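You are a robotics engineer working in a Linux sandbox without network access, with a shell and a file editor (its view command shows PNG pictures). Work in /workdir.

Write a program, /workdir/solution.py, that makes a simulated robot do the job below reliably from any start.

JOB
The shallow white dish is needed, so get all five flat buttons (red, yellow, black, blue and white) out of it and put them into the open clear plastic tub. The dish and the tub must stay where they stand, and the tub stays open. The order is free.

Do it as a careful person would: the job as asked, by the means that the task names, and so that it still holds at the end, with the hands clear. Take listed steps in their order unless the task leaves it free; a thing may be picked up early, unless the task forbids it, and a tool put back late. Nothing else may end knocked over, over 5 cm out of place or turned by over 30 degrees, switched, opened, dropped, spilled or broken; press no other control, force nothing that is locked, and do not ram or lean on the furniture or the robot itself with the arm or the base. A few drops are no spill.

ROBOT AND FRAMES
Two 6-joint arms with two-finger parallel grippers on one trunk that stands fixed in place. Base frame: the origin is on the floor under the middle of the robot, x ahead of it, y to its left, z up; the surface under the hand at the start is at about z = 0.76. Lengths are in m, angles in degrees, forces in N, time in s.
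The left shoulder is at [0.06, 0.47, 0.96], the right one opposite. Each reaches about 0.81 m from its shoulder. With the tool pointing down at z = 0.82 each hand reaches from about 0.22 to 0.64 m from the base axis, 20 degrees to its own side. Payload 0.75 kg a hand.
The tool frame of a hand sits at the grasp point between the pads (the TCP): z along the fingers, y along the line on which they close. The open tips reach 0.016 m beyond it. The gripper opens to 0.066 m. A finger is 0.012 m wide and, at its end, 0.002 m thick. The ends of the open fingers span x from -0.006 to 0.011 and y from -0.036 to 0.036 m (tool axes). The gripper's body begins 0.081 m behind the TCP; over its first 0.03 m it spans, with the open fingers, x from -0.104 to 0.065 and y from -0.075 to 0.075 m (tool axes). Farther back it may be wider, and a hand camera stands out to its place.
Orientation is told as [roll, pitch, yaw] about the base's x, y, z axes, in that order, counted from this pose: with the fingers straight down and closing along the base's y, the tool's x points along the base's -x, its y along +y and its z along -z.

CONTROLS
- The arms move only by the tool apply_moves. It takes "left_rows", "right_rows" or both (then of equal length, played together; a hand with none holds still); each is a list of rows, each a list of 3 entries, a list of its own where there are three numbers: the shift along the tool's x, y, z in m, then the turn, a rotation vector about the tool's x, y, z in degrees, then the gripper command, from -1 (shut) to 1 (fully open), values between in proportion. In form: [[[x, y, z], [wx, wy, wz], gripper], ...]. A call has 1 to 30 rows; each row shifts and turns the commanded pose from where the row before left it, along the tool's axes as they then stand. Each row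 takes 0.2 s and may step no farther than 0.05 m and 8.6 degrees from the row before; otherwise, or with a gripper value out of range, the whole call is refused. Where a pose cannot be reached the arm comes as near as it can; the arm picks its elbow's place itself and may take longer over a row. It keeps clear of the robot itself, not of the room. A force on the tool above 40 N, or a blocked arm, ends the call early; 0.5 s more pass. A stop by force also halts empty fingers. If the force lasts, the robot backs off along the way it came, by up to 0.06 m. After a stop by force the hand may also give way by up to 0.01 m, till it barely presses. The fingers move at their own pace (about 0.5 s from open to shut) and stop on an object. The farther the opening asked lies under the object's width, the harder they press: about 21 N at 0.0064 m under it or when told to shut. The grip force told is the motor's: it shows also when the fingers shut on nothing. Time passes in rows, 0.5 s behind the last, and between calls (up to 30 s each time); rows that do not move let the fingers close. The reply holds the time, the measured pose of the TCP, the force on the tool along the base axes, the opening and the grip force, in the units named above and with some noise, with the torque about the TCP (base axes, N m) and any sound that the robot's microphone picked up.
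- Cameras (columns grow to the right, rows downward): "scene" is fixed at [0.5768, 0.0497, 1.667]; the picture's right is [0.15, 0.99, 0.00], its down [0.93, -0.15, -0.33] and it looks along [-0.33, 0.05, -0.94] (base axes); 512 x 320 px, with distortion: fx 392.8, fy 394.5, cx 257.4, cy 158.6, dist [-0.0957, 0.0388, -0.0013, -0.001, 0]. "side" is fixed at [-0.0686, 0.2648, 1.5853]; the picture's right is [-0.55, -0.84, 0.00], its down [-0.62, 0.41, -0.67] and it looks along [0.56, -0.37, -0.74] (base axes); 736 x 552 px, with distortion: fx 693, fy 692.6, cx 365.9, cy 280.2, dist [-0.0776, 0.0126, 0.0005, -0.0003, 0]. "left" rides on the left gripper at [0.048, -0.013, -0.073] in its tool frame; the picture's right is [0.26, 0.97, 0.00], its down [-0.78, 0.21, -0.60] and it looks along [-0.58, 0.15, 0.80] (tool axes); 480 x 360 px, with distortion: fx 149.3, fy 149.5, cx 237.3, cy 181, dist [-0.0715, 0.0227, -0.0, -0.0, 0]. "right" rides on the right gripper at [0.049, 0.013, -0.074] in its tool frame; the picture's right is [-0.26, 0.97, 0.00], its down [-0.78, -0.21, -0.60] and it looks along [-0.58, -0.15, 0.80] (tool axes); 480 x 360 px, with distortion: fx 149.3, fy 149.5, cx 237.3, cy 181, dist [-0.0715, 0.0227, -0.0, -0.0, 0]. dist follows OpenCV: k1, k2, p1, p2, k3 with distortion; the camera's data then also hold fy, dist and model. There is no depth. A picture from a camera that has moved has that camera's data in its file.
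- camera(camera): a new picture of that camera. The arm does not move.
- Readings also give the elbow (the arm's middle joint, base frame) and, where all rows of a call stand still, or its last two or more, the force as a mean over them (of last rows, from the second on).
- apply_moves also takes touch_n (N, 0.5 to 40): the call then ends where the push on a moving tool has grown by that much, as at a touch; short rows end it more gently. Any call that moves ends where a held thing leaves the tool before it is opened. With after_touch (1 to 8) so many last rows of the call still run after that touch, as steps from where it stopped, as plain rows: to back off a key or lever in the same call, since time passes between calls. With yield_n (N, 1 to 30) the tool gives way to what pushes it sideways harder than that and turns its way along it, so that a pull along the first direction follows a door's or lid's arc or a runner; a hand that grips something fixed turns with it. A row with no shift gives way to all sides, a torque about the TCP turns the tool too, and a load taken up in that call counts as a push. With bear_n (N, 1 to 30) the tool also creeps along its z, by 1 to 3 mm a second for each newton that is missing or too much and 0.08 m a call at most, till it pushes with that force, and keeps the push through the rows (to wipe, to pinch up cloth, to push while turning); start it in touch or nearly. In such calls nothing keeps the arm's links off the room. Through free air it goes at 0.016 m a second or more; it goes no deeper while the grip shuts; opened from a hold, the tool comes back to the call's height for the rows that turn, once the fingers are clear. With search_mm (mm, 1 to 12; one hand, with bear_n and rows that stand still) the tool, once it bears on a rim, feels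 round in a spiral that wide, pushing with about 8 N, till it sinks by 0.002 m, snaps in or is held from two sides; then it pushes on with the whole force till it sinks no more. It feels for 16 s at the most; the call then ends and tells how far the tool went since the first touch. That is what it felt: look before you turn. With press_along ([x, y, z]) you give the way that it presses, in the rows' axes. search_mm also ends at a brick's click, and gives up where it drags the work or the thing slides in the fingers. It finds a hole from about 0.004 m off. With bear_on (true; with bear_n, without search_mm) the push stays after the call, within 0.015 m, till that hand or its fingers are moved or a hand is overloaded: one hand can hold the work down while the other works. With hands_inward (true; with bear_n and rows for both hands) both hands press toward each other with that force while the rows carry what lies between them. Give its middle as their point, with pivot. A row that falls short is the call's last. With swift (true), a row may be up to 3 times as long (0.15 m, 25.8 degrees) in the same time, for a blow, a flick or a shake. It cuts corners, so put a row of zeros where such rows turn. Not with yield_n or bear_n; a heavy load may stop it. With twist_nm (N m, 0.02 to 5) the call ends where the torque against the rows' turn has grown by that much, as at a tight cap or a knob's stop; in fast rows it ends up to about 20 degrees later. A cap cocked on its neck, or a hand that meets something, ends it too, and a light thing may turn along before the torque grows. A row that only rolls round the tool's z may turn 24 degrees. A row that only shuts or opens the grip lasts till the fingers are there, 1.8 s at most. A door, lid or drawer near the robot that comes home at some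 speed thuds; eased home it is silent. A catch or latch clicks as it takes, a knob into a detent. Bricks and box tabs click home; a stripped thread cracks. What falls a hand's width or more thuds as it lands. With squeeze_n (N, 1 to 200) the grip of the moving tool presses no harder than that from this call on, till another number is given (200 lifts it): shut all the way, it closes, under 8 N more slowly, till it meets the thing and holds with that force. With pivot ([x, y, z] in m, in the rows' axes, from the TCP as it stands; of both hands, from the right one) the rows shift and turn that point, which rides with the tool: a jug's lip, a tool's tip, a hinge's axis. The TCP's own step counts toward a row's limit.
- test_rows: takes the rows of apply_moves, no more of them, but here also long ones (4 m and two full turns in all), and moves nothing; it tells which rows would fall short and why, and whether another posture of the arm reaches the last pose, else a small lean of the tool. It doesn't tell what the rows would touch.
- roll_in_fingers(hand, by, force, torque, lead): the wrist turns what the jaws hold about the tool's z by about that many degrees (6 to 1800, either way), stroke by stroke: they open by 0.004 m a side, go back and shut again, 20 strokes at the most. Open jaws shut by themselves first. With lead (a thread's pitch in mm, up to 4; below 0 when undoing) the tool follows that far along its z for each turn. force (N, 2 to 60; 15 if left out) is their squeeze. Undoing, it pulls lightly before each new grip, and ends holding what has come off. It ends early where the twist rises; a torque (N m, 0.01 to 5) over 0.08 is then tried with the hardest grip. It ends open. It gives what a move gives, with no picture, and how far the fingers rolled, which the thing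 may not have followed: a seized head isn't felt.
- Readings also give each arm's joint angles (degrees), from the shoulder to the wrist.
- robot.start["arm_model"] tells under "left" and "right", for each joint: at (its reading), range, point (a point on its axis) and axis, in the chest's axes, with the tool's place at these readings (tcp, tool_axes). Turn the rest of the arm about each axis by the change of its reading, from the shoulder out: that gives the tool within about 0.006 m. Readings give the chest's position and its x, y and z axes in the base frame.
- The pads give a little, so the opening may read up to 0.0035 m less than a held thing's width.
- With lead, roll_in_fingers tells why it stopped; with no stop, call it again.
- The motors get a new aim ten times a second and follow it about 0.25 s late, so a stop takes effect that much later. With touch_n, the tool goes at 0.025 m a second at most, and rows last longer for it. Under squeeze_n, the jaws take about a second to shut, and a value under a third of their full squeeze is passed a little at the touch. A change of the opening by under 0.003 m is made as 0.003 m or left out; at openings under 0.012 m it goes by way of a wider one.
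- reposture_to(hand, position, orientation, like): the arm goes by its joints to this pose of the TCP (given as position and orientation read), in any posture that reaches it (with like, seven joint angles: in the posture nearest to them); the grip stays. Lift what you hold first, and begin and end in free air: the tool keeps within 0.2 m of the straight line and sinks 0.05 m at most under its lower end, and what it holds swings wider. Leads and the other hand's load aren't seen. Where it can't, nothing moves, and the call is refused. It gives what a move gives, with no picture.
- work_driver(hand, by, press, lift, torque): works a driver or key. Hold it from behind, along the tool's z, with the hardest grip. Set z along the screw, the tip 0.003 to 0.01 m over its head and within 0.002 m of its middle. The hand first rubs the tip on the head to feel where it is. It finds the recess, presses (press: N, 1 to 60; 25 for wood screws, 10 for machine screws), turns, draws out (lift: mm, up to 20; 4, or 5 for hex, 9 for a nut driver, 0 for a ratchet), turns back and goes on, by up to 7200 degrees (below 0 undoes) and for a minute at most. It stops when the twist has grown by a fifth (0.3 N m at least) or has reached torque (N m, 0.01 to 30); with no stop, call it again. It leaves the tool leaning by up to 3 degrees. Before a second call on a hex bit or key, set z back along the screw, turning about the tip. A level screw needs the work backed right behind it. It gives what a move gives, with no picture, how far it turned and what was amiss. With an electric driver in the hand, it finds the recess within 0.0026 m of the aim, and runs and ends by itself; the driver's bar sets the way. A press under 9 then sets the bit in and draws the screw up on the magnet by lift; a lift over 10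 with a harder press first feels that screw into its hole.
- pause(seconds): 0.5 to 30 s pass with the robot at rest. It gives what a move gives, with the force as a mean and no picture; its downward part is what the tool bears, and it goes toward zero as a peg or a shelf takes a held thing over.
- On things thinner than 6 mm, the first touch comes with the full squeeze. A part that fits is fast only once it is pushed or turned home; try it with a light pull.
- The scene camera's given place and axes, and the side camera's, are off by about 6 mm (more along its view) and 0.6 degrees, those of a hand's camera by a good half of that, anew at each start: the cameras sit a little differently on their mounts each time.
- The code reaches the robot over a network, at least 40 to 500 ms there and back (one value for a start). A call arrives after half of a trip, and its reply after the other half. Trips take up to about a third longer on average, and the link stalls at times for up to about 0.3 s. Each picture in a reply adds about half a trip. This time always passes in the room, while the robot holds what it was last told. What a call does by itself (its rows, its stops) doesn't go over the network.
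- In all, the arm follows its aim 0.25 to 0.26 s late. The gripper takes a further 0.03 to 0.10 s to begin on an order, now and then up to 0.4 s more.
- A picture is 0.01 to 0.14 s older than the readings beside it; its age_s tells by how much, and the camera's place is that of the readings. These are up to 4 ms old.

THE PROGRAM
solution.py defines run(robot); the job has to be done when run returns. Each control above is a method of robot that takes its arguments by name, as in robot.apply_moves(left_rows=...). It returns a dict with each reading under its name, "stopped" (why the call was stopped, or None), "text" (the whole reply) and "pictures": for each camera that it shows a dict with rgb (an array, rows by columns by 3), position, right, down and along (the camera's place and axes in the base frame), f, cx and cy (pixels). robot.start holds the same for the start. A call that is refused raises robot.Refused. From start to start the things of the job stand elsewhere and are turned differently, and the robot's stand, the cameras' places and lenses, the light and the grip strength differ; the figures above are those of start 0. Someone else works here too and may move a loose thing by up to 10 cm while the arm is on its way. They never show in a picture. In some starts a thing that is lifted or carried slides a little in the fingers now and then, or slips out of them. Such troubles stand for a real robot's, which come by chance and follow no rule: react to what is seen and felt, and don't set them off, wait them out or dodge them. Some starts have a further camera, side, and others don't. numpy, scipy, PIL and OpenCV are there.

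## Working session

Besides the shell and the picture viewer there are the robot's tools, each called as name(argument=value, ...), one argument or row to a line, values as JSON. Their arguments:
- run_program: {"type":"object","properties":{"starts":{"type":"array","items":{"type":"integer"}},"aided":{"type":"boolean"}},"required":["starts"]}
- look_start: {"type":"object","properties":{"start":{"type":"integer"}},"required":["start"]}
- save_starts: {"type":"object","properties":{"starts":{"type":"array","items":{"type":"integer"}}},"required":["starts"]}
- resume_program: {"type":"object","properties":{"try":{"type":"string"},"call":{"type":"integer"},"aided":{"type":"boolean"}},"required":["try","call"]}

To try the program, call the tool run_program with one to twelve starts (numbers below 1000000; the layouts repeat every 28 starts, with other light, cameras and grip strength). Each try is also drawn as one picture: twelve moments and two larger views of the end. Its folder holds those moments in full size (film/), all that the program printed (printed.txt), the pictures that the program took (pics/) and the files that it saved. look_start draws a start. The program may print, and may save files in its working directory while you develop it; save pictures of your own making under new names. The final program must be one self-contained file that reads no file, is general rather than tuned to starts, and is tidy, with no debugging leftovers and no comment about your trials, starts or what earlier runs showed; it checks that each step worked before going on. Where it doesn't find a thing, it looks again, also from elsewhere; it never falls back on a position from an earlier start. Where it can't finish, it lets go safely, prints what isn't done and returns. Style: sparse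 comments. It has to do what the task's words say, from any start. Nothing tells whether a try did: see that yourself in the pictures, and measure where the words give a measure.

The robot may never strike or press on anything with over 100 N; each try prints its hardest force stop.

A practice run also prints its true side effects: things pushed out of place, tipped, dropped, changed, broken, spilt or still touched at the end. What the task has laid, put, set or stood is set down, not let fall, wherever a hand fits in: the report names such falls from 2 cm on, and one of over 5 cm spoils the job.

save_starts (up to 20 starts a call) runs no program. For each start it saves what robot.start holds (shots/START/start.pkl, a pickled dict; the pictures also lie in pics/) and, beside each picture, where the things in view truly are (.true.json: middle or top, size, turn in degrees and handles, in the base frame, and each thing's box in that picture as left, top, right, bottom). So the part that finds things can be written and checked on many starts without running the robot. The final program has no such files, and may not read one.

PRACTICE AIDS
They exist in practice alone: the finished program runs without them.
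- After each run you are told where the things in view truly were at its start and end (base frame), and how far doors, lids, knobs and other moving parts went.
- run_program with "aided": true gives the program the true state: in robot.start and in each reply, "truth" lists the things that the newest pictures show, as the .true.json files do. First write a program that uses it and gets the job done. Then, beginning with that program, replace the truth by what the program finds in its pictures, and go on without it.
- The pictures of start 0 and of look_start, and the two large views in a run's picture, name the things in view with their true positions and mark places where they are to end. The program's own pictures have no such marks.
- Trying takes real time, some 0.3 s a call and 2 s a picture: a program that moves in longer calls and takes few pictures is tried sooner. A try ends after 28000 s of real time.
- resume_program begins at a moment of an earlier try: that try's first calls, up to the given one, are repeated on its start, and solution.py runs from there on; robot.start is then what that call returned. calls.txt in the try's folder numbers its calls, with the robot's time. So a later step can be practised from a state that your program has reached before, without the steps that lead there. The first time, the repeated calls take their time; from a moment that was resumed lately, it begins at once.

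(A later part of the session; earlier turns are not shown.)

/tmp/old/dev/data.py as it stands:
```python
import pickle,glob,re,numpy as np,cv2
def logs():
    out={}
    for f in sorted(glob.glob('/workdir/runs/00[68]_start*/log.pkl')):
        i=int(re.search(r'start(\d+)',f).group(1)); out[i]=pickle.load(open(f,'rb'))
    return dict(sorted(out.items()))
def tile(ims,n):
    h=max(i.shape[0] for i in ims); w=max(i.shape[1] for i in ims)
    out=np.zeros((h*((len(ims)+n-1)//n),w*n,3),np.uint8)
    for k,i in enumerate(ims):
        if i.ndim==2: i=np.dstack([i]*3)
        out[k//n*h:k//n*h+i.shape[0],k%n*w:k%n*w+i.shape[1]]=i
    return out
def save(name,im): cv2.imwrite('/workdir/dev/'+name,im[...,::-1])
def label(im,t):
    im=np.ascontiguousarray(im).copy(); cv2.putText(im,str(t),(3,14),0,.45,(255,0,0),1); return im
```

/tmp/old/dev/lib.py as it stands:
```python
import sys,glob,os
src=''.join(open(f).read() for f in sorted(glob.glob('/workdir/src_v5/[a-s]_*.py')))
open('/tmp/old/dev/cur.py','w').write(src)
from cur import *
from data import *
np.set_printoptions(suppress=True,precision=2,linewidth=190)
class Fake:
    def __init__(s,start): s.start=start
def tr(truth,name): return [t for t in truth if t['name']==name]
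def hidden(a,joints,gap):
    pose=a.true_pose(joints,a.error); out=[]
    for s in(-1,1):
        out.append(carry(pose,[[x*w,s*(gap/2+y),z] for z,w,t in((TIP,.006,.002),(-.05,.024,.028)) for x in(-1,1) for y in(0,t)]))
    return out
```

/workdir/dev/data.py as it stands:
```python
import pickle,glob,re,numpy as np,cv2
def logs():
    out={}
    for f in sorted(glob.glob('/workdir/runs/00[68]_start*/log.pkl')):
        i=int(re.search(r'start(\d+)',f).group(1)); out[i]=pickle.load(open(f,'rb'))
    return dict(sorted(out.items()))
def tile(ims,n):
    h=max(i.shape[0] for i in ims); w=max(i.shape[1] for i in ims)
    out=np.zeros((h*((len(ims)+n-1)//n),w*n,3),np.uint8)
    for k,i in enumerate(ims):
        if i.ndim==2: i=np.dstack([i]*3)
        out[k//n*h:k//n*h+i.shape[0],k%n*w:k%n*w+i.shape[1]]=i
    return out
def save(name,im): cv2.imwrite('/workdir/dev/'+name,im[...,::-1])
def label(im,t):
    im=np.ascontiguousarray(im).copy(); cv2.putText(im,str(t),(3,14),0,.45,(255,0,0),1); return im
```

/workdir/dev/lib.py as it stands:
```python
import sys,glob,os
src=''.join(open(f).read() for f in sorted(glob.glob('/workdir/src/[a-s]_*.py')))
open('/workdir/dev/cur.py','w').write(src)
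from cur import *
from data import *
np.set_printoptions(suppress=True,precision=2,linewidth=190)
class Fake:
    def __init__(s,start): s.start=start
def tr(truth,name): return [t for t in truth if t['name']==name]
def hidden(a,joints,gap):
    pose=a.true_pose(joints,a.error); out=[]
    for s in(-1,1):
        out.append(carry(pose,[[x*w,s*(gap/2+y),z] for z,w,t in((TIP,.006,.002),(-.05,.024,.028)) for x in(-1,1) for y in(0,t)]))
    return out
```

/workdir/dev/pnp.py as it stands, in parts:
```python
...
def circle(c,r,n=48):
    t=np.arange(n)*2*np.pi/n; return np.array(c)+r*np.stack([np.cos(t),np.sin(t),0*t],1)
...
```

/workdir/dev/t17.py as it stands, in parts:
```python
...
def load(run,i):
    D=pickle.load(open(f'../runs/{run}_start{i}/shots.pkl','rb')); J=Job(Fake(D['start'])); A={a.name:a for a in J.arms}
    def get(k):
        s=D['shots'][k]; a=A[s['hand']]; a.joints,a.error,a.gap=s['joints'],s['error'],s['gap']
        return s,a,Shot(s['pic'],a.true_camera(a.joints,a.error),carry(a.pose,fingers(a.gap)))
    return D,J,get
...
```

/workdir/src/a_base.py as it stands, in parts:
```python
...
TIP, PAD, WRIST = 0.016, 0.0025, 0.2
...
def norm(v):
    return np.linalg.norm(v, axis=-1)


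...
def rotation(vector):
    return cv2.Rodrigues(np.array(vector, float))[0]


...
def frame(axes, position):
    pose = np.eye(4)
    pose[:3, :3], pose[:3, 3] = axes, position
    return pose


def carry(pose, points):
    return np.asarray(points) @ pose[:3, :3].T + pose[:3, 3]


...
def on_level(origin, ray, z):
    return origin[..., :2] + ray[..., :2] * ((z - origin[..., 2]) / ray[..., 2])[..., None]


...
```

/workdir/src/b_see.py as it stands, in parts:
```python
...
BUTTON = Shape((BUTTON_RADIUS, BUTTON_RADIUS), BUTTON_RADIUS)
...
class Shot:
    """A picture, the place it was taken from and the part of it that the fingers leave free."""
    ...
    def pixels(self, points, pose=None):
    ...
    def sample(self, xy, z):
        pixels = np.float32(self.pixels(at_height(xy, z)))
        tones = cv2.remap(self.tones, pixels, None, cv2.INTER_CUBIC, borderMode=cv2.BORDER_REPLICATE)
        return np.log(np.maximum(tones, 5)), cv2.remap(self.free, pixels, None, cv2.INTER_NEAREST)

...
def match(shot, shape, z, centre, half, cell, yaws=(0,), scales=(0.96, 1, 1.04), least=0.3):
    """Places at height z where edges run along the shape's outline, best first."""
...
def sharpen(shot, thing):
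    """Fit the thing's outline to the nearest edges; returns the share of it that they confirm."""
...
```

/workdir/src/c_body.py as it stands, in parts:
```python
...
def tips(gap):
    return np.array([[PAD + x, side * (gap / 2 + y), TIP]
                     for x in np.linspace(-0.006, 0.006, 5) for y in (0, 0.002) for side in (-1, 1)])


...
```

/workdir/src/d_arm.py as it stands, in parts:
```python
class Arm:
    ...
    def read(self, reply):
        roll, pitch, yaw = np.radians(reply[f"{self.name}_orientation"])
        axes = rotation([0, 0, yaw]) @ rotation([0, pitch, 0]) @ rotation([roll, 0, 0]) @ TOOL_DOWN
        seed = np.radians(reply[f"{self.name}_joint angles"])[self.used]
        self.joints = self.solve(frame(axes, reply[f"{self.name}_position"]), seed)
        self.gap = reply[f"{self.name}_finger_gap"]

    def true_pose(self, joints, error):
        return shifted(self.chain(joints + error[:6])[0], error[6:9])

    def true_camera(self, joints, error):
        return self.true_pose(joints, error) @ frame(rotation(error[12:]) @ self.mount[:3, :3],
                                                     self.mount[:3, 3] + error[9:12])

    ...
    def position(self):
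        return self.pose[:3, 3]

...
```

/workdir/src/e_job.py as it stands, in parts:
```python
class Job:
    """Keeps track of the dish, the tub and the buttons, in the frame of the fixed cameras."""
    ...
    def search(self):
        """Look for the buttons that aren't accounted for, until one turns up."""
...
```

View /workdir/runs/047_start162/film.png

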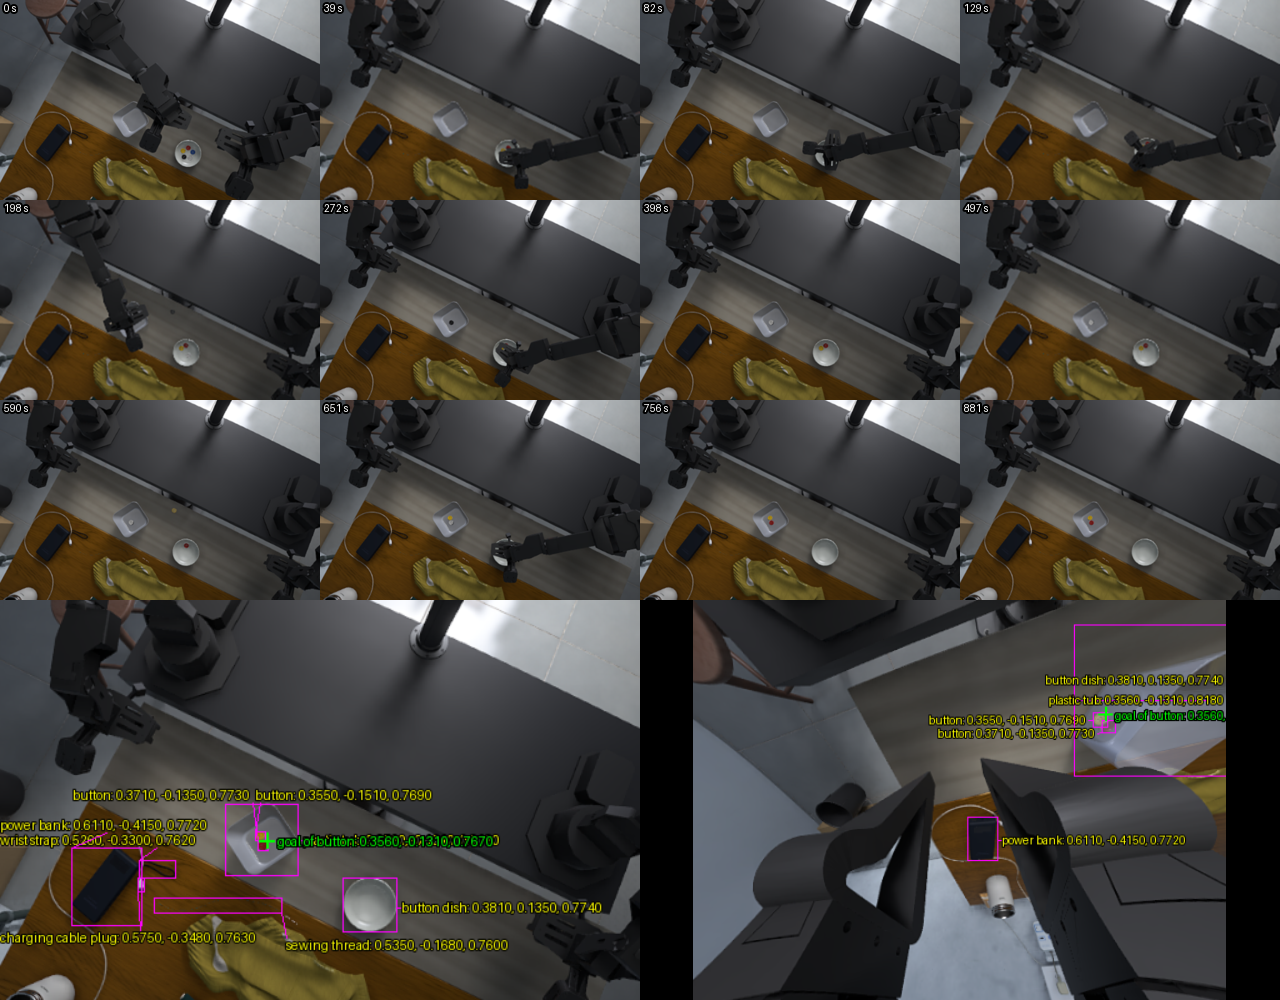

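```bash
cd /workdir; sed -n 18,72p runs/047_start162/log.txt | cut -c1-190; echo; echo; sed -n 20,60p runs/047_start9/log.txt | cut -c1-190
```

```text
[26 c12] look white[374.8, 163.8]0.70 yellow[364.4, 120.3]0.96 blue[349.1, 163.4]0.97 red[341.4, 136.4]0.98 black[385.4, 137.8]0.98
[26 c12] calibrate l n14 j [-0.0, 0.1, 0.0, -4.4, 0.4, 1.2] s [-0.0, 0.0, -0.4, -1.2, 0.8, 0.2] [-0.1, -0.0, -0.0] rms 0.27
[30 c13] move l to [280.0, 400.0, 1000.0] yaw 0 lean 0 err [-0.6, -1.2, -0.5] rot [-0.5, -0.2, -0.1] gap 30.0 F [11.4, -5.8, 2.7]  
[30 c14] survey True dish [378.8, 150.4] tub [356.6, -132.0] 0.88 cpu 5 wall 43
[30 c14] calibrate l n14 j [-0.0, 0.1, 0.0, -4.4, 0.4, 1.2] s [-1.6, -13.9, -0.4, -1.2, 0.8, 0.2] [-0.1, -0.0, -0.0] rms 0.27
[30 c14] calibrate ==== left ('blue', np.float64(0.0)) -> True tub [356.6, -132.0] 0.88 0.992 done [] lying ['black', 'blue', 'red', 'white', 'yellow'] holds False
[35 c15] move l to [368.1, 171.7, 927.0] yaw 30 lean 0 err [0.2, 3.1, -1.5] rot [0.5, -0.0, -0.1] gap 27.0 F [-12.1, 11.8, -3.6]  
[35 c16] shot 4
[35 c16] calibrate l n19 j [0.0, 0.2, 0.1, -4.5, -0.1, 1.6] s [-3.4, -12.0, -0.9, -1.7, 0.9, 0.0] [-0.1, -0.1, -0.0] rms 0.29
[35 c16] look white[391.6, 170.4]0.67 yellow[381.2, 127.9]0.95 red[358.7, 143.8]0.96 blue[365.8, 170.0]0.97 black[401.9, 144.6]0.98
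[39 c17] move l to [368.0, 171.2, 825.0] yaw 30 lean 0 err [1.3, -2.1, 1.8] rot [0.0, -0.2, -0.1] gap 27.0 F [2.6, -1.4, 6.0]  
[39 c18] shot 5
[39 c18] calibrate l n22 j [0.0, 0.2, 0.2, -4.2, -0.1, 1.2] s [-2.3, -11.0, -1.1, -2.1, 0.8, -0.0] [-0.1, -0.0, -0.0] rms 0.29
[39 c18] look white[391.6, 170.3]0.56 blue[366.0, 169.8]0.96 yellow[381.0, 128.1]0.96 red[358.6, 143.7]0.97
[39 c19] check_tub past the arm [356.5, -132.0] 0.88 0.992 
[43 c20] move l to [368.2, 171.0, 793.0] yaw 30 lean 0 err [-0.4, 0.3, 0.2] rot [0.0, -0.2, 0.4] gap 27.0 F [3.1, -2.5, 5.1]  
[43 c21] shot 6
[43 c21] calibrate l n25 j [-0.0, 0.2, 0.1, -4.1, -0.1, 1.1] s [-2.0, -10.7, -1.1, -1.9, 1.1, 0.3] [-0.1, -0.1, -0.0] rms 0.32
[43 c21] look white[392.5, 170.0]0.46 blue[366.6, 169.5]0.93 yellow[381.3, 128.1]0.93 red[359.1, 143.5]0.96
[46 c22] move l to [368.8, 170.7, 789.0] yaw 30 lean 0 err [-1.7, 0.6, -1.1] rot [0.2, 0.3, -0.4] gap 27.0 F [-11.0, 10.6, 4.8]  
[48 c23] move l to [368.8, 170.7, 789.0] yaw 30 lean 0 err [-0.5, -0.2, -0.4] rot [0.1, 0.1, 0.4] gap 27.0 F [-4.4, 3.0, -5.7]  
[49 c24] move l to [368.2, 170.6, 784.5] yaw 30 lean 0 err [1.5, -0.5, 0.7] rot [-0.2, -0.3, -0.1] gap 27.0 F [0.9, -0.2, 6.1]  
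[50 c25] play 1 z [369.4, 170.6, 783.7]
[52 c26] play 1 z [369.5, 170.2, 782.2]
[53 c27] play 1 z [369.7, 170.0, 782.0]
[54 c28] play 1 z [369.9, 169.8, 781.7]
[55 c29] play 1 z [370.3, 169.5, 781.5]
[56 c30] play 1 z [370.8, 169.2, 781.2]
[58 c31] play 1 z [371.5, 168.7, 781.3]
[59 c32] play 1 z [371.7, 168.6, 781.3]
[59 c32] touch_down ==== True lean 0 gap 27 at [2.9, -2.1, 1.3] F [-7.1, 6.3, 8.0]
[61 c33] grip l gap 0.0 at [372.2, 168.3, 782.0] 16.6 F [-1.0, -0.3, 9.1] 
[62 c34] grip l gap 27.0 at [371.9, 168.4, 782.0] 0.3 F [-0.5, 1.1, 4.7] 
[64 c35] move l to [371.9, 168.4, 825.0] yaw 30 lean 1 err [0.8, 0.4, -0.6] rot [0.2, 0.0, 0.3] gap 27.0 F [-0.6, 1.4, -9.6]  
[64 c35] pick ==== left ('blue',) -> False tub [356.6, -132.0] 0.88 0.992 done [] lying ['black', 'blue', 'red', 'white', 'yellow'] holds False
[68 c36] move l to [280.0, 400.0, 1000.0] yaw 0 lean 0 err [0.6, -1.7, -1.1] rot [-0.8, -0.3, -0.6] gap 27.0 F [11.3, -4.2, 1.6]  
[68 c37] ==== TRUE button dish [378.0, 150.0, 775.0] -91.0 5
[68 c37] survey True dish [377.5, 150.6] tub [356.5, -132.0] 0.88 cpu 10 wall 94
[76 c38] move l to [360.0, 141.0, 927.0] yaw -67 lean 0 err [-1.3, 2.7, -0.6] rot [0.7, 0.3, 0.3] gap 33.9 F [-11.8, 13.0, -3.0]  
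[76 c39] shot 7
[76 c39] look white[388.3, 173.6]0.77 yellow[375.2, 131.4]0.91 red[357.6, 142.3]0.93 black[398.0, 147.2]0.98
[79 c40] move l to [360.4, 140.7, 825.0] yaw -67 lean 0 err [0.3, -1.7, 1.8] rot [0.0, -0.1, -0.5] gap 33.9 F [2.3, -2.2, 5.4]  
[79 c41] shot 8
[79 c41] calibrate l n28 j [-0.0, 0.3, 0.1, -4.4, -0.9, 1.2] s [-6.4, -8.9, 0.6, -2.8, -1.2, -0.6] [-0.7, 0.2, -0.0] rms 0.42
[79 c41] look white[390.1, 174.8]0.65 yellow[376.8, 130.4]0.87 red[358.2, 142.5]0.91
[79 c42] check_tub past the arm [356.5, -132.0] 0.87 0.992 
[84 c43] move l to [361.1, 140.9, 793.0] yaw -67 lean 0 err [-1.3, -0.2, -0.5] rot [0.2, -0.2, -0.2] gap 33.9 F [0.5, -2.5, 4.9]  
[84 c44] shot 9
[84 c44] calibrate l n30 j [-0.0, 0.4, 0.1, -4.4, -0.9, 1.1] s [-6.5, -8.6, 0.7, -2.9, -1.4, -0.2] [-0.7, 0.2, -0.0] rms 0.43
[84 c44] look white[391.0, 175.1]0.59 red[358.4, 142.2]0.84
[87 c45] move l to [361.2, 140.7, 789.0] yaw -67 lean 0 err [-1.4, 2.0, -1.2] rot [-0.0, 0.5, 0.2] gap 33.9 F [-1.1, 0.4, 4.3]  
[88 c46] move l to [361.2, 140.7, 789.0] yaw -67 lean 0 err [0.8, 0.7, -0.4] rot [0.1, -0.2, 0.2] gap 33.9 F [-10.2, 12.4, 3.0]  
[90 c47] move l to [361.2, 140.7, 789.0] yaw -67 lean 0 err [0.8, -1.1, -0.1] rot [-0.1, -0.0, -0.1] gap 33.9 F [-4.7, 5.4, -1.5]  
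[91 c48] move l to [362.0, 139.6, 784.5] yaw -68 lean 0 err [-0.4, -0.2, 1.0] rot [-0.0, 0.1, -0.3] gap 33.9 F [-7.8, 7.6, 6.4]  
[93 c49] play 1 z [361.8, 139.1, 785.4]


[28 c13] move l to [280.0, 400.0, 1000.0] yaw 0 lean 0 err [-1.0, -0.3, 2.0] rot [-0.6, -0.6, 0.1] gap 30.0 F [11.6, -3.8, 2.0]  
[28 c14] survey True dish [426.4, 54.0] tub [442.4, -99.4] 0.68 cpu 5 wall 41
[28 c14] calibrate l n14 j [0.0, -0.2, -0.1, 0.5, 1.4, 0.3] s [4.4, -0.2, 1.5, 1.4, -0.1, -1.2] [0.0, 0.0, -0.0] rms 0.24
[28 c14] calibrate ==== left ('blue', np.float64(0.0)) -> True tub [442.4, -99.4] 0.68 0.997 done [] lying ['black', 'blue', 'red', 'white', 'yellow'] holds False
[33 c15] move l to [414.1, 74.5, 927.0] yaw 38 lean 0 err [-2.5, 1.1, 0.8] rot [0.1, -0.3, 0.2] gap 27.0 F [-15.2, 18.4, -3.5]  
[33 c16] shot 4
[33 c16] calibrate l n19 j [0.0, -0.2, 0.1, 0.5, 1.4, -0.1] s [4.9, -1.1, 1.0, 1.0, 0.1, -1.1] [0.0, -0.0, -0.0] rms 0.29
[33 c16] look white[439.1, 73.4]0.62 yellow[426.9, 31.4]0.98 blue[412.5, 72.8]0.99 red[404.9, 47.2]0.99 black[448.4, 47.3]0.99
[37 c17] move l to [414.5, 74.3, 825.0] yaw 38 lean 0 err [1.7, -3.1, 1.8] rot [0.0, -0.4, -0.2] gap 27.0 F [3.6, -5.0, 5.7]  
[37 c18] shot 5
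[37 c18] calibrate l n22 j [0.0, -0.2, 0.1, -0.3, 0.8, 0.3] s [-0.9, -1.7, 1.7, 1.6, 0.6, -1.7] [0.1, -0.1, -0.0] rms 0.30
[37 c18] look black[450.1, 47.5]0.97 yellow[426.9, 31.3]0.97 blue[412.9, 72.9]0.97 red[405.2, 47.0]0.99
[37 c19] check_tub past the arm [442.4, -99.3] 0.69 0.997 
[40 c20] move l to [414.9, 74.4, 793.0] yaw 38 lean 0 err [-0.6, 1.1, -1.1] rot [0.0, 0.4, -0.1] gap 27.0 F [1.0, -1.8, 3.8]  
[40 c21] shot 6
[40 c21] calibrate l n25 j [0.0, -0.2, 0.1, -0.3, 0.9, 0.3] s [-0.9, -2.0, 1.9, 1.6, 0.7, -1.2] [0.1, -0.1, -0.0] rms 0.31
[40 c21] look blue[413.1, 73.1]0.92 yellow[427.7, 31.4]0.97 red[405.1, 46.9]0.98
[43 c22] move l to [415.1, 74.6, 789.0] yaw 38 lean 0 err [0.3, 0.2, -1.0] rot [-0.1, 0.0, 0.2] gap 27.0 F [-2.5, 4.3, 3.4]  
[44 c23] move l to [415.4, 74.8, 784.5] yaw 38 lean 0 err [-0.3, 0.5, 0.7] rot [0.2, 0.2, -0.0] gap 27.0 F [-6.9, 7.7, 6.2]  
[45 c24] play 1 z [415.7, 74.6, 785.1]
[46 c25] play 1 z [415.9, 74.0, 784.6]
[47 c26] play 1 z [415.4, 74.6, 781.8]
[48 c27] play 1 z [415.5, 74.5, 781.7]
[49 c28] play 1 z [415.7, 74.3, 781.7]
[50 c29] play 1 z [415.8, 74.2, 781.6]
[51 c30] play 1 z [416.1, 73.8, 782.0]
[51 c30] touch_down ==== True lean 0 gap 28 at [1.0, -0.8, 2.0] F [1.2, 0.3, 10.3]
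[53 c31] grip l gap 2.7 at [416.5, 73.7, 782.0] 23.9 F [-10.7, 11.4, 6.0] 
[55 c32] move l to [416.5, 73.7, 797.0] yaw 38 lean 22 err [0.7, -1.3, -5.1] rot [0.3, 0.2, 0.1] gap 2.7 F [11.5, -14.9, -6.5]  
[57 c33] grip l gap 26.4 at [417.9, 72.1, 793.3] 0.1 F [11.0, -12.2, -5.6] 
[59 c34] move l to [417.9, 72.1, 825.0] yaw 38 lean 22 err [0.1, 1.1, -2.3] rot [0.2, 0.0, -0.2] gap 26.6 F [-2.5, 1.7, -8.2]  
[59 c34] pick ==== left ('blue',) -> False tub [442.4, -99.4] 0.68 0.997 done [] lying ['black', 'blue', 'red', 'white', 'yellow'] holds False
[62 c35] move l to [280.0, 400.0, 1000.0] yaw 0 lean 0 err [-1.5, 1.1, -1.4] rot [-0.8, 0.1, -0.1] gap 26.6 F [10.0, -5.2, 1.8]  
[62 c36] survey True dish [433.9, 45.9] tub [441.0, -97.5] 0.69 cpu 10 wall 93
[70 c37] move l to [449.4, 59.9, 927.0] yaw -45 lean 0 err [-1.8, 0.6, 2.7] rot [-3.0, -3.7, 0.3] gap 33.6 F [-18.3, 19.4, -3.0]  
[70 c38] ==== TRUE button dish [437.0, 42.0, 772.0] -89.0 0
[70 c38] shot 7
[70 c38] look white[446.3, 64.5]0.67 yellow[435.1, 24.1]0.98 black[455.1, 39.7]0.98 red[411.9, 38.9]0.99
[73 c39] move l to [448.8, 59.2, 825.0] yaw -45 lean 0 err [0.6, -4.3, 2.9] rot [-0.1, -0.3, 0.0] gap 33.6 F [-16.9, 17.4, 1.8]  
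[73 c40] shot 8
[73 c40] calibrate l n28 j [0.0, -0.1, -0.0, -0.2, 0.5, 0.2] s [-2.5, 0.3, 2.4, 2.0, -0.6, -0.7] [-0.2, -0.2, -0.0] rms 0.32
```

```bash
cd /workdir/dev; cat t17.py | head -40; grep -n "def " data.py; cat > t41.py <<'EOF'
from lib import *
import re
# lateral offset of a held button, as seen with the calibration of the first pick and of that moment
def held_offset(a,sh,err):
    cam=a.true_camera(sh['joints'],err); tool=a.true_pose(sh['joints'],err)
    s=Shot(sh['pic'],np.diag([1,-1,-1,1.])@np.linalg.inv(tool)@cam)
    c=match(s,BUTTON,-(TIP-.003),np.array([PAD,0]),0.008,0.0005,scales=(0.96,1,1.04),least=0.4)
    if not c: return None
    b=c[0]; return b.xy[0]-PAD,-b.xy[1],b.score
out=[]
for d in sorted(sum((glob.glob(f'../runs/{r}_start*') for r in sys.argv[1:]),[])):
    if not os.path.exists(d+'/shots.pkl'): continue
    D=pickle.load(open(d+'/shots.pkl','rb')); J=Job(Fake(D['start'])); L=open(d+'/log.txt').read()
    for a in J.arms:
        m=re.search(r'c(\d+)\] grip '+a.name[0],L)
        if not m: continue
        first=[s for s in D['shots'] if s['hand']==a.name and s['n']<int(m[1])][-1]
        H=[s for s in D['shots'] if s['hand']==a.name and .017<s['gap']<.023]
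        R=[(held_offset(a,s,first['error']),held_offset(a,s,s['error'])) for s in H]
        R=np.array([r for r in R if r[0] and r[1] and r[0][2]>.55])
        if len(R):
            m=np.median(R,0)*1000; out.append(m[:,:2].ravel())
            print(d[8:],a.name[0],len(R),'first',m[0,:2].round(1),'later',m[1,:2].round(1),'gap0 %.0f'%(first['gap']*1000))
out=np.array(out); print(out.mean(0),out.std(0),np.abs(out).max(0))
EOF
python t41.py 047 046 028 026 | tail -60
```

```text
from lib import *
import sys
def load(run,i):
    D=pickle.load(open(f'../runs/{run}_start{i}/shots.pkl','rb')); J=Job(Fake(D['start'])); A={a.name:a for a in J.arms}
    def get(k):
        s=D['shots'][k]; a=A[s['hand']]; a.joints,a.error,a.gap=s['joints'],s['error'],s['gap']
        return s,a,Shot(s['pic'],a.true_camera(a.joints,a.error),carry(a.pose,fingers(a.gap)))
    return D,J,get
def tubs(shot,centre):
    out=[]
    for tub in match(shot, TUB, TUB_RIM, centre, .12, 0.002, np.radians(np.arange(0, 180, 5)), (1,), 0.3)[:3]:
        m=tub.score; c=sharpen(shot,tub); sh=float(shot.shows(tub)); r,_,b=shot.tone(tub,(.5,.7,.85))
        out.append((tub,f"{np.round(tub.xy*1000)} m{m:.2f} c{c:.2f} sh{sh:.2f} ->{m*c/max(sh,.7):.2f} sc{tub.scale:.3f} b-r{b-r:.2f}"))
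    return out
if __name__=='__main__':
    ims=[]
    for i,ks in((45,(25,26,15)),(5,None)):
        D,J,get=load('013',i)
        if ks is None: ks=[k for k,s in enumerate(D['shots']) if s['n'] in(250,254,194)]
        for k in ks:
            s,a,shot=get(k); T=tubs(shot,a.position[:2]); print(i,k,s['n'],[t[1] for t in T[:2]])
            im=s['pic']['rgb'].copy()
            if T:
                t=T[0][0]
                for p in shot.pixels(at_height(t.xy+t.scale*turned(TUB.outline(40)[0],t.yaw),t.z)): cv2.circle(im,tuple(np.int32(p)),1,(0,255,0))
            ims.append(label(im,(i,k)))
    save('v.png',tile(ims,3))
2:def logs():
7:def tile(ims,n):
14:def save(name,im): cv2.imwrite('/workdir/dev/'+name,im[...,::-1])
15:def label(im,t):
026_start146 r 4 first [2.  0.5] later [ 1.2 -0.5] gap0 34
026_start148 r 5 first [-3.  0.] later [-2.  0.] gap0 34
026_start156 r 4 first [-0.2  0. ] later [-0.8  0. ] gap0 34
026_start156 l 1 first [-1.   0.5] later [-0.5 -0.5] gap0 34
026_start158 r 5 first [-3.5  0. ] later [-2.  0.] gap0 34
026_start162 r 3 first [-0.5  0.5] later [-0.5  0.5] gap0 34
026_start164 l 9 first [ 0.5 -1.5] later [-0.5 -1. ] gap0 27
026_start165 r 5 first [-1.  1.] later [-1.5  1. ] gap0 34
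026_start170 r 5 first [0.5 0.5] later [1.  0.5] gap0 34
026_start174 r 5 first [0.  0.5] later [-0.5  0. ] gap0 34
026_start177 r 5 first [ 0.5 -0.5] later [ 0.  -0.5] gap0 34
028_start169 r 5 first [-1.5 -1. ] later [-1.5 -1. ] gap0 34
028_start178 r 5 first [0.5 0. ] later [0.5 0. ] gap0 34
028_start182 r 2 first [-1.8  0.8] later [-0.8  0.8] gap0 34
028_start184 r 1 first [ 0. -1.] later [-0.5 -1. ] gap0 34
028_start184 l 4 first [1.8 2.3] later [1.2 2. ] gap0 27
028_start185 r 5 first [-0.5  0. ] later [-1.  0.] gap0 34
028_start187 r 5 first [-1.  -1.5] later [-0.5 -1. ] gap0 34
028_start190 l 9 first [-0.5  0.5] later [1. 0.] gap0 34
028_start191 r 5 first [3.  1.5] later [2.  0.5] gap0 34
028_start193 r 5 first [-1.5  1. ] later [0.5 1.5] gap0 34
028_start195 r 8 first [-0.8  1. ] later [0.  1.2] gap0 34
028_start198 r 5 first [-1.5  1. ] later [-1.   1.5] gap0 34
028_start202 r 4 first [0.8 1. ] later [-0.2  0. ] gap0 34
046_start115 r 4 first [3.2 0.2] later [2.  0.8] gap0 34
046_start14 r 5 first [-1. -1.] later [-0.5 -1. ] gap0 34
046_start148 r 5 first [-0.5  0.5] later [0.5 1. ] gap0 34
046_start162 l 7 first [ 3.  -0.5] later [ 2. -1.] gap0 27
046_start182 r 5 first [-0.5  0. ] later [0.  0.5] gap0 34
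046_start205 r 5 first [-2.5  0.5] later [-1.5  0.5] gap0 34
046_start208 l 5 first [ 0.5 -0.5] later [ 1. -1.] gap0 33
046_start212 r 5 first [1. 0.] later [ 1.  -0.5] gap0 34
046_start9 r 5 first [0. 0.] later [0.5 0. ] gap0 34
047_start115 r 5 first [2.5 1. ] later [0.5 0.5] gap0 34
047_start13 l 5 first [0.5 0. ] later [ 2.5 -0.5] gap0 27
047_start148 r 5 first [-1.5  0. ] later [-0.5  0. ] gap0 34
047_start16 r 5 first [-2.5 -0.5] later [-2.5 -0.5] gap0 34
047_start162 r 4 first [-2.3 -0.5] later [-0.2  0. ] gap0 34
047_start182 r 3 first [-0.5  0. ] later [0. 0.] gap0 34
047_start182 l 4 first [-3.   0.2] later [-1.5  0. ] gap0 27
047_start19 r 5 first [1.5 0.5] later [1.5 1. ] gap0 34
047_start205 r 5 first [-1.  1.] later [-0.5  1. ] gap0 34
047_start212 r 3 first [-0.5 -0.5] later [ 0.  -0.5] gap0 34
047_start212 l 2 first [1.5 2. ] later [1.5 2. ] gap0 27
047_start9 r 4 first [-2.  -0.5] later [-1.2 -0.5] gap0 34
[-0.28  0.2  -0.04  0.13] [1.61 0.8  1.17 0.8 ] [3.5  2.25 2.5  2.  ]
```

```bash
cd /workdir/dev; cat > t42.py <<'EOF'
from t17 import *
ims=[]
for run,i,ks in(('047',162,(6,7)),('047',9,(6,7))):
    D,J,get=load(run,i)
    for k in ks:
        s,a,shot=get(k); im=s['pic']['rgb']; Z=3
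        x0,y0=170,95
        big=cv2.resize(np.ascontiguousarray(im[y0:y0+130,x0:x0+200]),None,fx=Z,fy=Z,interpolation=cv2.INTER_CUBIC)
        for p in shot.pixels(carry(a.pose,tips(a.gap))): cv2.circle(big,tuple(np.int32((p-[x0,y0]+.5)*Z)),1,(0,255,0))
        if k==6:
            for p in shot.pixels(carry(a.pose,tips(a.gap))-[0,0,.011]): cv2.circle(big,tuple(np.int32((p-[x0,y0]+.5)*Z)),1,(255,0,255))
        print(i,k,[(np.round(t['centre'],3).tolist(),t['tilt']) for t in s['truth'] if t['name'].startswith('button')])
        ims.append(label(big,(i,k)))
save('v.png',tile(ims,2))
EOF
python t42.py
```

```text
162 6 [([0.38, 0.127, 0.766], 0), ([0.358, 0.143, 0.766], 0), ([0.402, 0.143, 0.766], 0), ([0.366, 0.169, 0.766], 0), ([0.394, 0.169, 0.766], 0), ([0.38, 0.15, 0.772], 0)]
162 7 [([0.376, 0.13, 0.767], 5), ([0.357, 0.142, 0.769], 5), ([0.398, 0.145, 0.768], 5), ([0.374, 0.162, 0.762], 2), ([0.39, 0.172, 0.77], 5), ([0.378, 0.15, 0.775], 5)]
9 6 [([0.43, 0.027, 0.766], 0), ([0.408, 0.043, 0.766], 0), ([0.452, 0.043, 0.766], 0), ([0.416, 0.069, 0.766], 0), ([0.444, 0.069, 0.766], 0), ([0.43, 0.05, 0.772], 0)]
9 7 [([0.437, 0.02, 0.766], 0), ([0.415, 0.035, 0.766], 0), ([0.459, 0.036, 0.766], 0), ([0.422, 0.074, 0.775], 90), ([0.451, 0.061, 0.766], 0), ([0.437, 0.042, 0.772], 0)]
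```

View /workdir/dev/v.png

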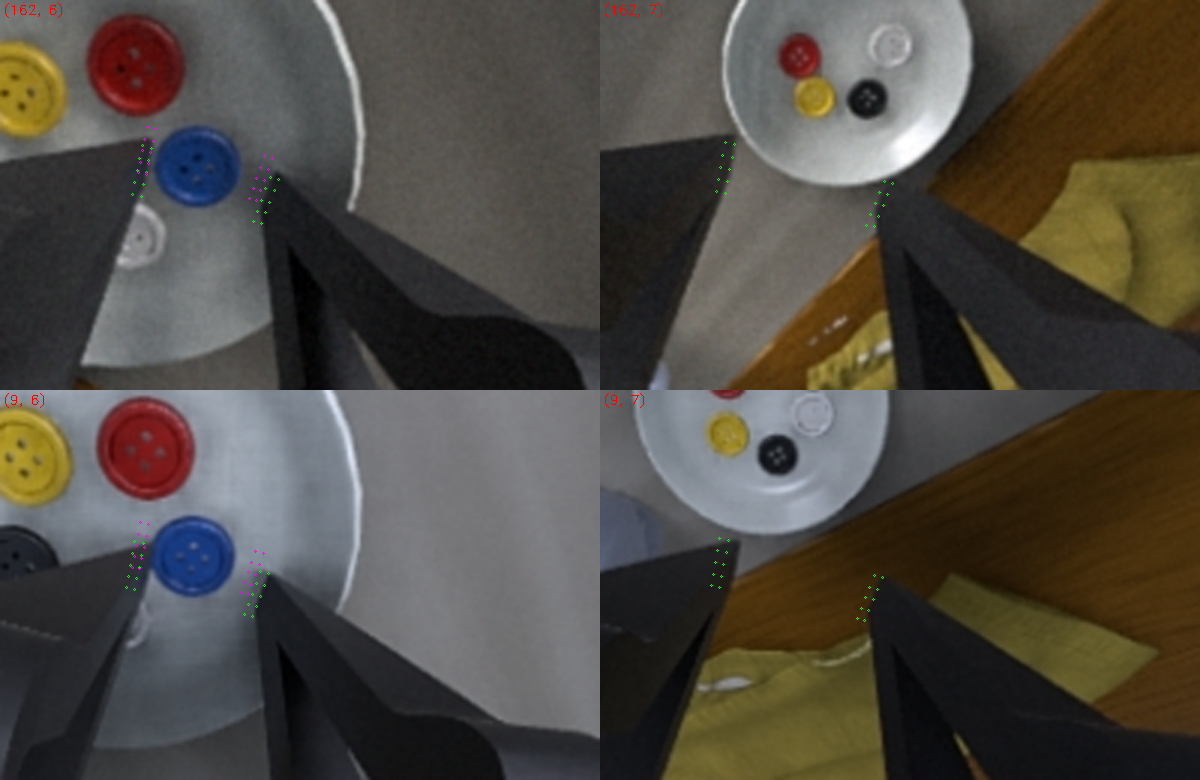

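```bash
cd /workdir/dev; cat > t43.py <<'EOF'
import re,glob,numpy as np,collections
C=collections.Counter()
for d in sorted(sum((glob.glob(f'../runs/{r}_start*') for r in '019 024 026 028 046 047'.split()),[])):
    L=open(d+'/log.txt').read().split('\n'); first={'l':True,'r':True}; plays=[]; op=None
    for i,l in enumerate(L):
        m=re.search(r'touch_down ==== (\w+) lean (\d+) gap (\d+) at \[(.*)\] F \[(.*)\]',l)
        if not m: continue
        j=i-1; P=[]
        while ' play 1' in L[j]: P.append(eval(L[j].split(' z ')[1])); j-=1
        mm=re.search(r'move (.) to .* yaw (-?\d+) .* gap ([\d.]+)',L[j])
        if not mm or float(mm[3])<23: continue
        h,op=mm[1],float(mm[3]); op=27 if op<28.6 else 30 if op<32 else 34
        g=re.search(r'grip . gap ([\d.]+)',L[i+1]); gap=float(g[1]) if g else -1
        ok=17<gap<23
        C[first[h],h,op,ok]+=1
        if not ok: print(d[8:],h,'first' if first[h] else 'later',op,'lean',m[2],'gap',gap,m[1],m[4],[p[2] for p in P[::-1]])
        if ok: first[h]=False
for k in sorted(C): print(k,C[k])
EOF
python t43.py
```

```text
019_start86 l first 27 lean 0 gap 2.5 True -1.7, 0.4, -1.7 [781.7, 780.5, 780.3, 779.9, 778.3]
028_start169 l later 34 lean 0 gap -1 False -5.3, 4.3, 4.0 []
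028_start185 r first 34 lean 0 gap 0.0 True -0.6, -2.2, 1.3 [778.7, 777.3, 777.3, 777.3, 777.3, 777.3]
028_start195 l later 34 lean 0 gap -1 False 0.9, -0.2, 6.5 [782.3, 783.6, 783.8, 786.5]
047_start162 l first 27 lean 0 gap 0.0 True 2.9, -2.1, 1.3 [783.7, 782.2, 782.0, 781.7, 781.5, 781.2, 781.3, 781.3]
047_start162 l first 34 lean 0 gap 0.0 True 2.1, -4.1, 5.3 [785.4, 785.2, 785.1, 785.3]
047_start205 l later 27 lean 5 gap -1 False -3.0, 1.4, 0.2 []
047_start9 l first 27 lean 0 gap 2.7 True 1.0, -0.8, 2.0 [785.1, 784.6, 781.8, 781.7, 781.7, 781.6, 782.0]
(False, 'l', 27, False) 1
(False, 'l', 27, True) 9
(False, 'l', 30, True) 56
(False, 'l', 34, False) 2
(False, 'l', 34, True) 156
(False, 'r', 30, True) 15
(False, 'r', 34, True) 184
(True, 'l', 27, False) 3
(True, 'l', 27, True) 27
(True, 'l', 34, False) 1
(True, 'l', 34, True) 34
(True, 'r', 27, True) 3
(True, 'r', 34, False) 1
(True, 'r', 34, True) 49
```

```bash
cd /workdir; grep -E 'search ====|dismiss' runs/047_start9/log.txt | tail -26 | head -12 | cut -c1-170; cd dev; cat > t44.py <<'EOF'
from t17 import *
ims=[]
for run,i in(('047',9),):
    D,J,get=load(run,i)
    ks=[k for k,s in enumerate(D['shots']) if any(t['name']=='button' and t['tilt']>60 for t in s['truth'] or [])]
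    print(len(ks),ks)
    for k in ks[-24:]:
        s,a,shot=get(k); t=[t for t in s['truth'] if t['name']=='button' and t['tilt']>60][0]
        l,tp,r,b=np.int32(t['box'] if 'box' in t else t['boxes'][a.name]); cx,cy=(l+r)//2,(tp+b)//2
        im=cv2.copyMakeBorder(s['pic']['rgb'],60,60,60,60,0)[cy+20:cy+100,cx+20:cx+100]
        ims.append(label(cv2.resize(im,None,fx=2,fy=2,interpolation=cv2.INTER_CUBIC),k))
save('v.png',tile(ims,8))
EOF
python t44.py
```

```text
[6 c4] search ==== lying [('yellow', [427.6, 30.9]), ('red', [404.9, 46.7]), ('blue', [412.9, 73.0]), ('black', [449.0, 46.9])] done []
[444 c254] search ==== lying [('blue', [418.8, 76.5]), ('yellow', [411.6, 20.1])] done ['black', 'red', 'white']
[546 c313] dismiss ==== blue
[582 c342] search ==== lying [('blue', [414.8, 81.9])] done ['black', 'red', 'white', 'yellow']
[586 c344] dismiss ==== blue
[623 c373] search ==== lying [('blue', [415.3, 82.0])] done ['black', 'red', 'white', 'yellow']
[632 c376] dismiss ==== blue
[668 c405] search ==== lying [('blue', [415.0, 82.1])] done ['black', 'red', 'white', 'yellow']
[672 c407] dismiss ==== blue
[709 c436] search ==== lying [('blue', [415.8, 82.0])] done ['black', 'red', 'white', 'yellow']
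[718 c439] dismiss ==== blue
[754 c468] search ==== lying [('blue', [415.0, 80.6])] done ['black', 'red', 'white', 'yellow']
235 [7, 8, 9, 10, 11, 12, 13, 14, 15, 16, 17, 18, 19, 20, 21, 22, 23, 24, 25, 26, 27, 28, 29, 30, 31, 32, 33, 34, 35, 36, 37, 38, 39, 40, 41, 42, 43, 44, 45, 46, 47, 48, 49, 50, 51, 52, 53, 54, 55, 56, 57, 58, 59, 60, 61, 62, 63, 64, 65, 66, 67, 68, 69, 70, 71, 72, 73, 74, 75, 76, 77, 78, 79, 80, 81, 82, 83, 84, 85, 86, 87, 88, 89, 90, 91, 92, 93, 94, 95, 96, 97, 98, 99, 100, 101, 102, 103, 104, 105, 106, 107, 108, 109, 110, 111, 112, 113, 114, 115, 116, 117, 118, 119, 120, 121, 122, 123, 124, 125, 126, 127, 128, 129, 130, 131, 132, 133, 134, 135, 136, 137, 138, 139, 140, 141, 142, 143, 144, 145, 146, 147, 148, 149, 150, 151, 152, 153, 154, 155, 156, 157, 158, 159, 160, 161, 162, 163, 164, 165, 166, 167, 168, 169, 170, 171, 172, 173, 174, 175, 176, 177, 178, 179, 180, 181, 182, 183, 184, 185, 186, 187, 188, 189, 190, 191, 192, 193, 194, 195, 196, 197, 198, 199, 200, 201, 202, 203, 204, 205, 206, 207, 208, 209, 210, 211, 212, 213, 214, 215, 216, 217, 218, 219, 220, 221, 222, 223, 224, 225, 226, 227, 228, 229, 230, 231, 232, 233, 234, 235, 236, 237, 238, 239, 240, 241]Traceback (most recent call last):
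  File "/workdir/dev/t44.py", line 9, in <module>
    l,tp,r,b=np.int32(t['box'] if 'box' in t else t['boxes'][a.name]); cx,cy=(l+r)//2,(tp+b)//2
                                                  ~^^^^^^^^^
KeyError: 'boxes'
```

```bash
cd /workdir/dev; cat > t44.py <<'EOF'
from t17 import *
ims=[]
D,J,get=load('047',9)
for k in range(7,len(D['shots'])):
    s,a,shot=get(k); t=[t for t in s['truth'] if t['name']=='button' and t['tilt']>60][0]
    if norm(a.position[:2]-t['centre'][:2])>0.04: continue
    cx,cy=np.int32(shot.pixels(np.array(t['centre'])+[-.003,.004,0]))
    if not(0<cx<480 and 0<cy<360): continue
    im=cv2.copyMakeBorder(s['pic']['rgb'],60,60,60,60,0)[cy+20:cy+100,cx+20:cx+100]
    ims.append(label(cv2.resize(im,None,fx=2,fy=2,interpolation=cv2.INTER_CUBIC),k))
print(len(ims))
save('v.png',tile(ims[-24:],8))
EOF
python t44.py
```

```text
35
```

View /workdir/dev/v.png

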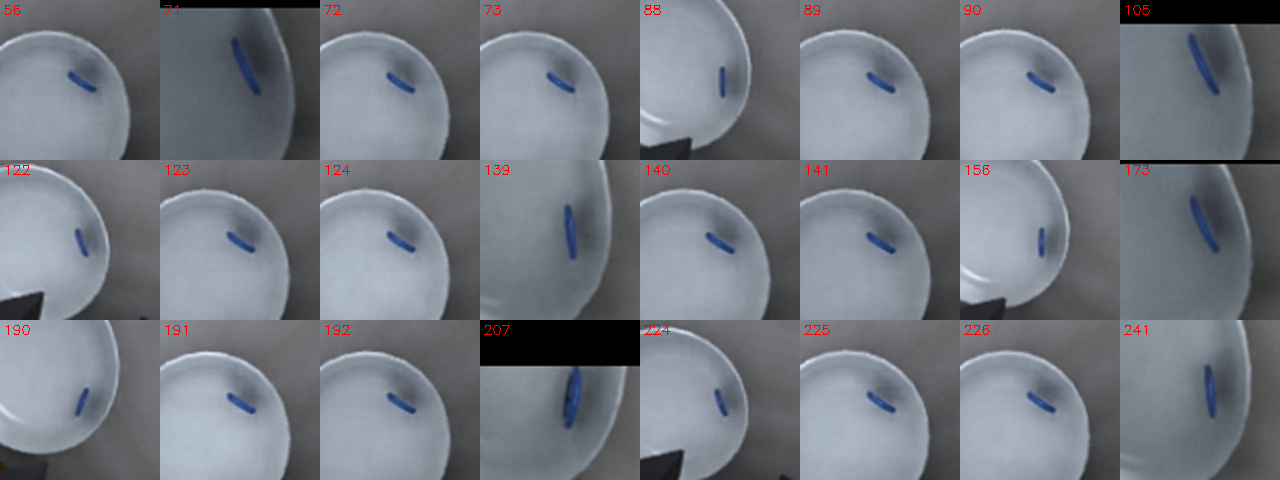

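```bash
cd /workdir/dev; cat > t45.py <<'EOF'
from lib import *
import re
ASIDE=np.linspace(-.01,.01,101)
def edges(a,sh):
    s=Shot(sh['pic'],np.diag([1,-1,-1,1.])@a.mount); tot=0
    for side in(-1,1):
        xy=np.stack(np.meshgrid(PAD+np.linspace(-.004,.004,9),-(side*sh['gap']/2+ASIDE),indexing='ij'),-1)
        tot=tot-side*np.gradient(s.sample(xy,-TIP)[0].mean((0,2)))
    return tot
def offset(a,aside,err):
    cam=frame(rotation(err[12:])@a.mount[:3,:3],a.mount[:3,3]+err[9:12])
    ray=cam[:3,:3]@carry(np.linalg.inv(a.mount),[PAD,aside,TIP]); return on_level(cam[:3,3],ray,TIP)[1]
def held_offset(a,sh,err):
    cam=a.true_camera(sh['joints'],err); tool=a.true_pose(sh['joints'],err)
    s=Shot(sh['pic'],np.diag([1,-1,-1,1.])@np.linalg.inv(tool)@cam)
    c=match(s,BUTTON,-(TIP-.003),np.array([PAD,0]),0.008,0.0005,scales=(0.96,1,1.04),least=0.55)
    if not c: return None
    sharpen(s,c[0]); return -c[0].xy[1]
out=[]
for d in sorted(sum((glob.glob(f'../runs/{r}_start*') for r in sys.argv[1:]),[])):
    if not os.path.exists(d+'/shots.pkl'): continue
    D=pickle.load(open(d+'/shots.pkl','rb')); J=Job(Fake(D['start'])); L=open(d+'/log.txt').read()
    for a in J.arms:
        m=re.search(r'c(\d+)\] grip '+a.name[0],L)
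        if not m: continue
        S=[s for s in D['shots'] if s['hand']==a.name and s['n']<int(m[1])]; err=S[-1]['error']
        E=np.array([edges(a,s) for s in S]); each=ASIDE[E.argmax(1)]
        four=ASIDE[ndimage.gaussian_filter1d(E[:4].sum(0),4).argmax()]; al=ASIDE[ndimage.gaussian_filter1d(E.sum(0),4).argmax()]
        H=[held_offset(a,s,err) for s in D['shots'] if s['hand']==a.name and .017<s['gap']<.023]; H=[h for h in H if h is not None]
        h=np.median(H) if H else np.nan
        out.append([offset(a,four,err),offset(a,al,err),h,a.side])
        if abs(out[-1][1])>.0015 or abs(out[-1][1]-h)>.0008 or abs(four-al)>.0007: print(d[8:],a.name[0],(each*1000).round(1),np.round(np.array(out[-1][:3])*1000,1))
out=np.array(out)
for sd in(-1,1):
    o=out[out[:,3]==sd]*1000; print(sd,len(o),np.nanmean(o,0),np.nanstd(o,0),'diff',np.nanmean(o[:,1]-o[:,2]),np.nanstd(o[:,1]-o[:,2]),np.nanstd(o[:,0]-o[:,2]))
EOF
python t45.py 047 046 028 026 024 | tail -50
```

```text
024_start112 l [1.4 1.6 1.4 1.  1.4 1.6 1.6 1.6] [1.7 1.7 1.4]
024_start119 l [-1.8 -3.6 -1.8 -1.8 -4.  -1.6 -1.4 -1.4] [-0.2 -0.  -1.7]
024_start121 l [-1.6 -1.6 -0.6 -1.6 -0.8 -1.4 -1.6 -1.6] [-1.8 -1.6  nan]
024_start123 l [0.6 0.6 0.6 0.4 0.6 0.6 0.8] [1.6 1.6 1.5]
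026_start158 r [2.6 0.4 2.4 2.6 0.4 0.4 2.6 0.4 0.6] [-0.5 -0.9  0.1]
026_start158 l [-1.8 -2.2 -2.  -1.8 -1.8 -2.  -2. ] [-2.6 -2.6  nan]
026_start174 l [-4.  -4.  -2.6 -4.2 -3.8 -3.6 -3. ] [-1.8 -1.6  nan]
028_start169 l [1.8 1.4 1.6 1.8 1.4 1.4 1. ] [2.1 1.9 nan]
028_start178 l [-0.4 -0.4  1.  -0.2 -0.4  1.   1. ] [1.3 1.5 nan]
028_start184 l [3.8 4.2 4.  3.8 4.2 4.2 4. ] [2.  2.  2.1]
028_start185 l [0.  0.2 0.2 0.  0.4 0.2 0.2] [1.7 1.7 nan]
028_start187 r [-3.6 -6.8 -7.  -3.6 -3.4 -3.4 -3.4 -6.8] [ 0.2  0.4 -1. ]
028_start187 l [3.2 3.2 4.2 3.4 4.  3.4 3.4] [1.6 1.8 nan]
028_start191 r [-3.4 -3.2 -3.6 -3.6 -3.8 -3.6 -3.8 -4.  -3.8 -4.2] [1.7 1.5 1.7]
028_start191 l [-2.  -1.8 -1.6 -2.  -1.8 -1.8 -2. ] [1.6 1.6 nan]
028_start195 r [4.4 2.2 2.2 4.4 4.4 4.6 4.6 4.4 4.6 4.6 4.6] [0.  1.8 1.1]
028_start198 r [ 2.2  0.4  2.2  2.2  2.4 -0.2  2.2  2.2] [1.7 0.3 1.3]
028_start202 l [-2.4 -2.4 -1.6 -2.4 -2.2 -2.2 -1.8] [1.8 1.8 nan]
046_start205 l [0.8 3.2 3.6 0.8 0.6 3.8 3.6] [-2.  -2.2  nan]
046_start212 l [1.2 1.2 1.4 1.2 1.4 1.  1.4] [1.6 1.6 nan]
046_start9 l [1.8 1.4 1.6 1.8 1.2 1.2 1.4] [2.1 2.1 nan]
047_start182 l [-6.  -5.8 -5.6 -5.8 -2.6 -5.6 -5.6] [-1.5 -1.3  0.2]
047_start205 l [0.8 3.2 3.6 0.8 0.4 3.6 3.6] [-1.9  0.7  nan]
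047_start212 l [1.  1.2 1.4 1.  1.6 1.4 1.4] [1.7 1.7 1.7]
047_start9 l [2.  1.4 1.4 2.  1.2 1.4 1.2] [2.3 2.1 nan]
-1 44 [    0.14     0.13     0.23 -1000.  ] [0.7  0.7  0.71 0.  ] diff -0.09923295149294961 0.3657958360636381 0.3101133852325972
1 51 [   0.34    0.41    0.36 1000.  ] [1.24 1.16 1.09 0.  ] diff 0.04810811913206013 0.6419767189628083 0.6459041700836544
```

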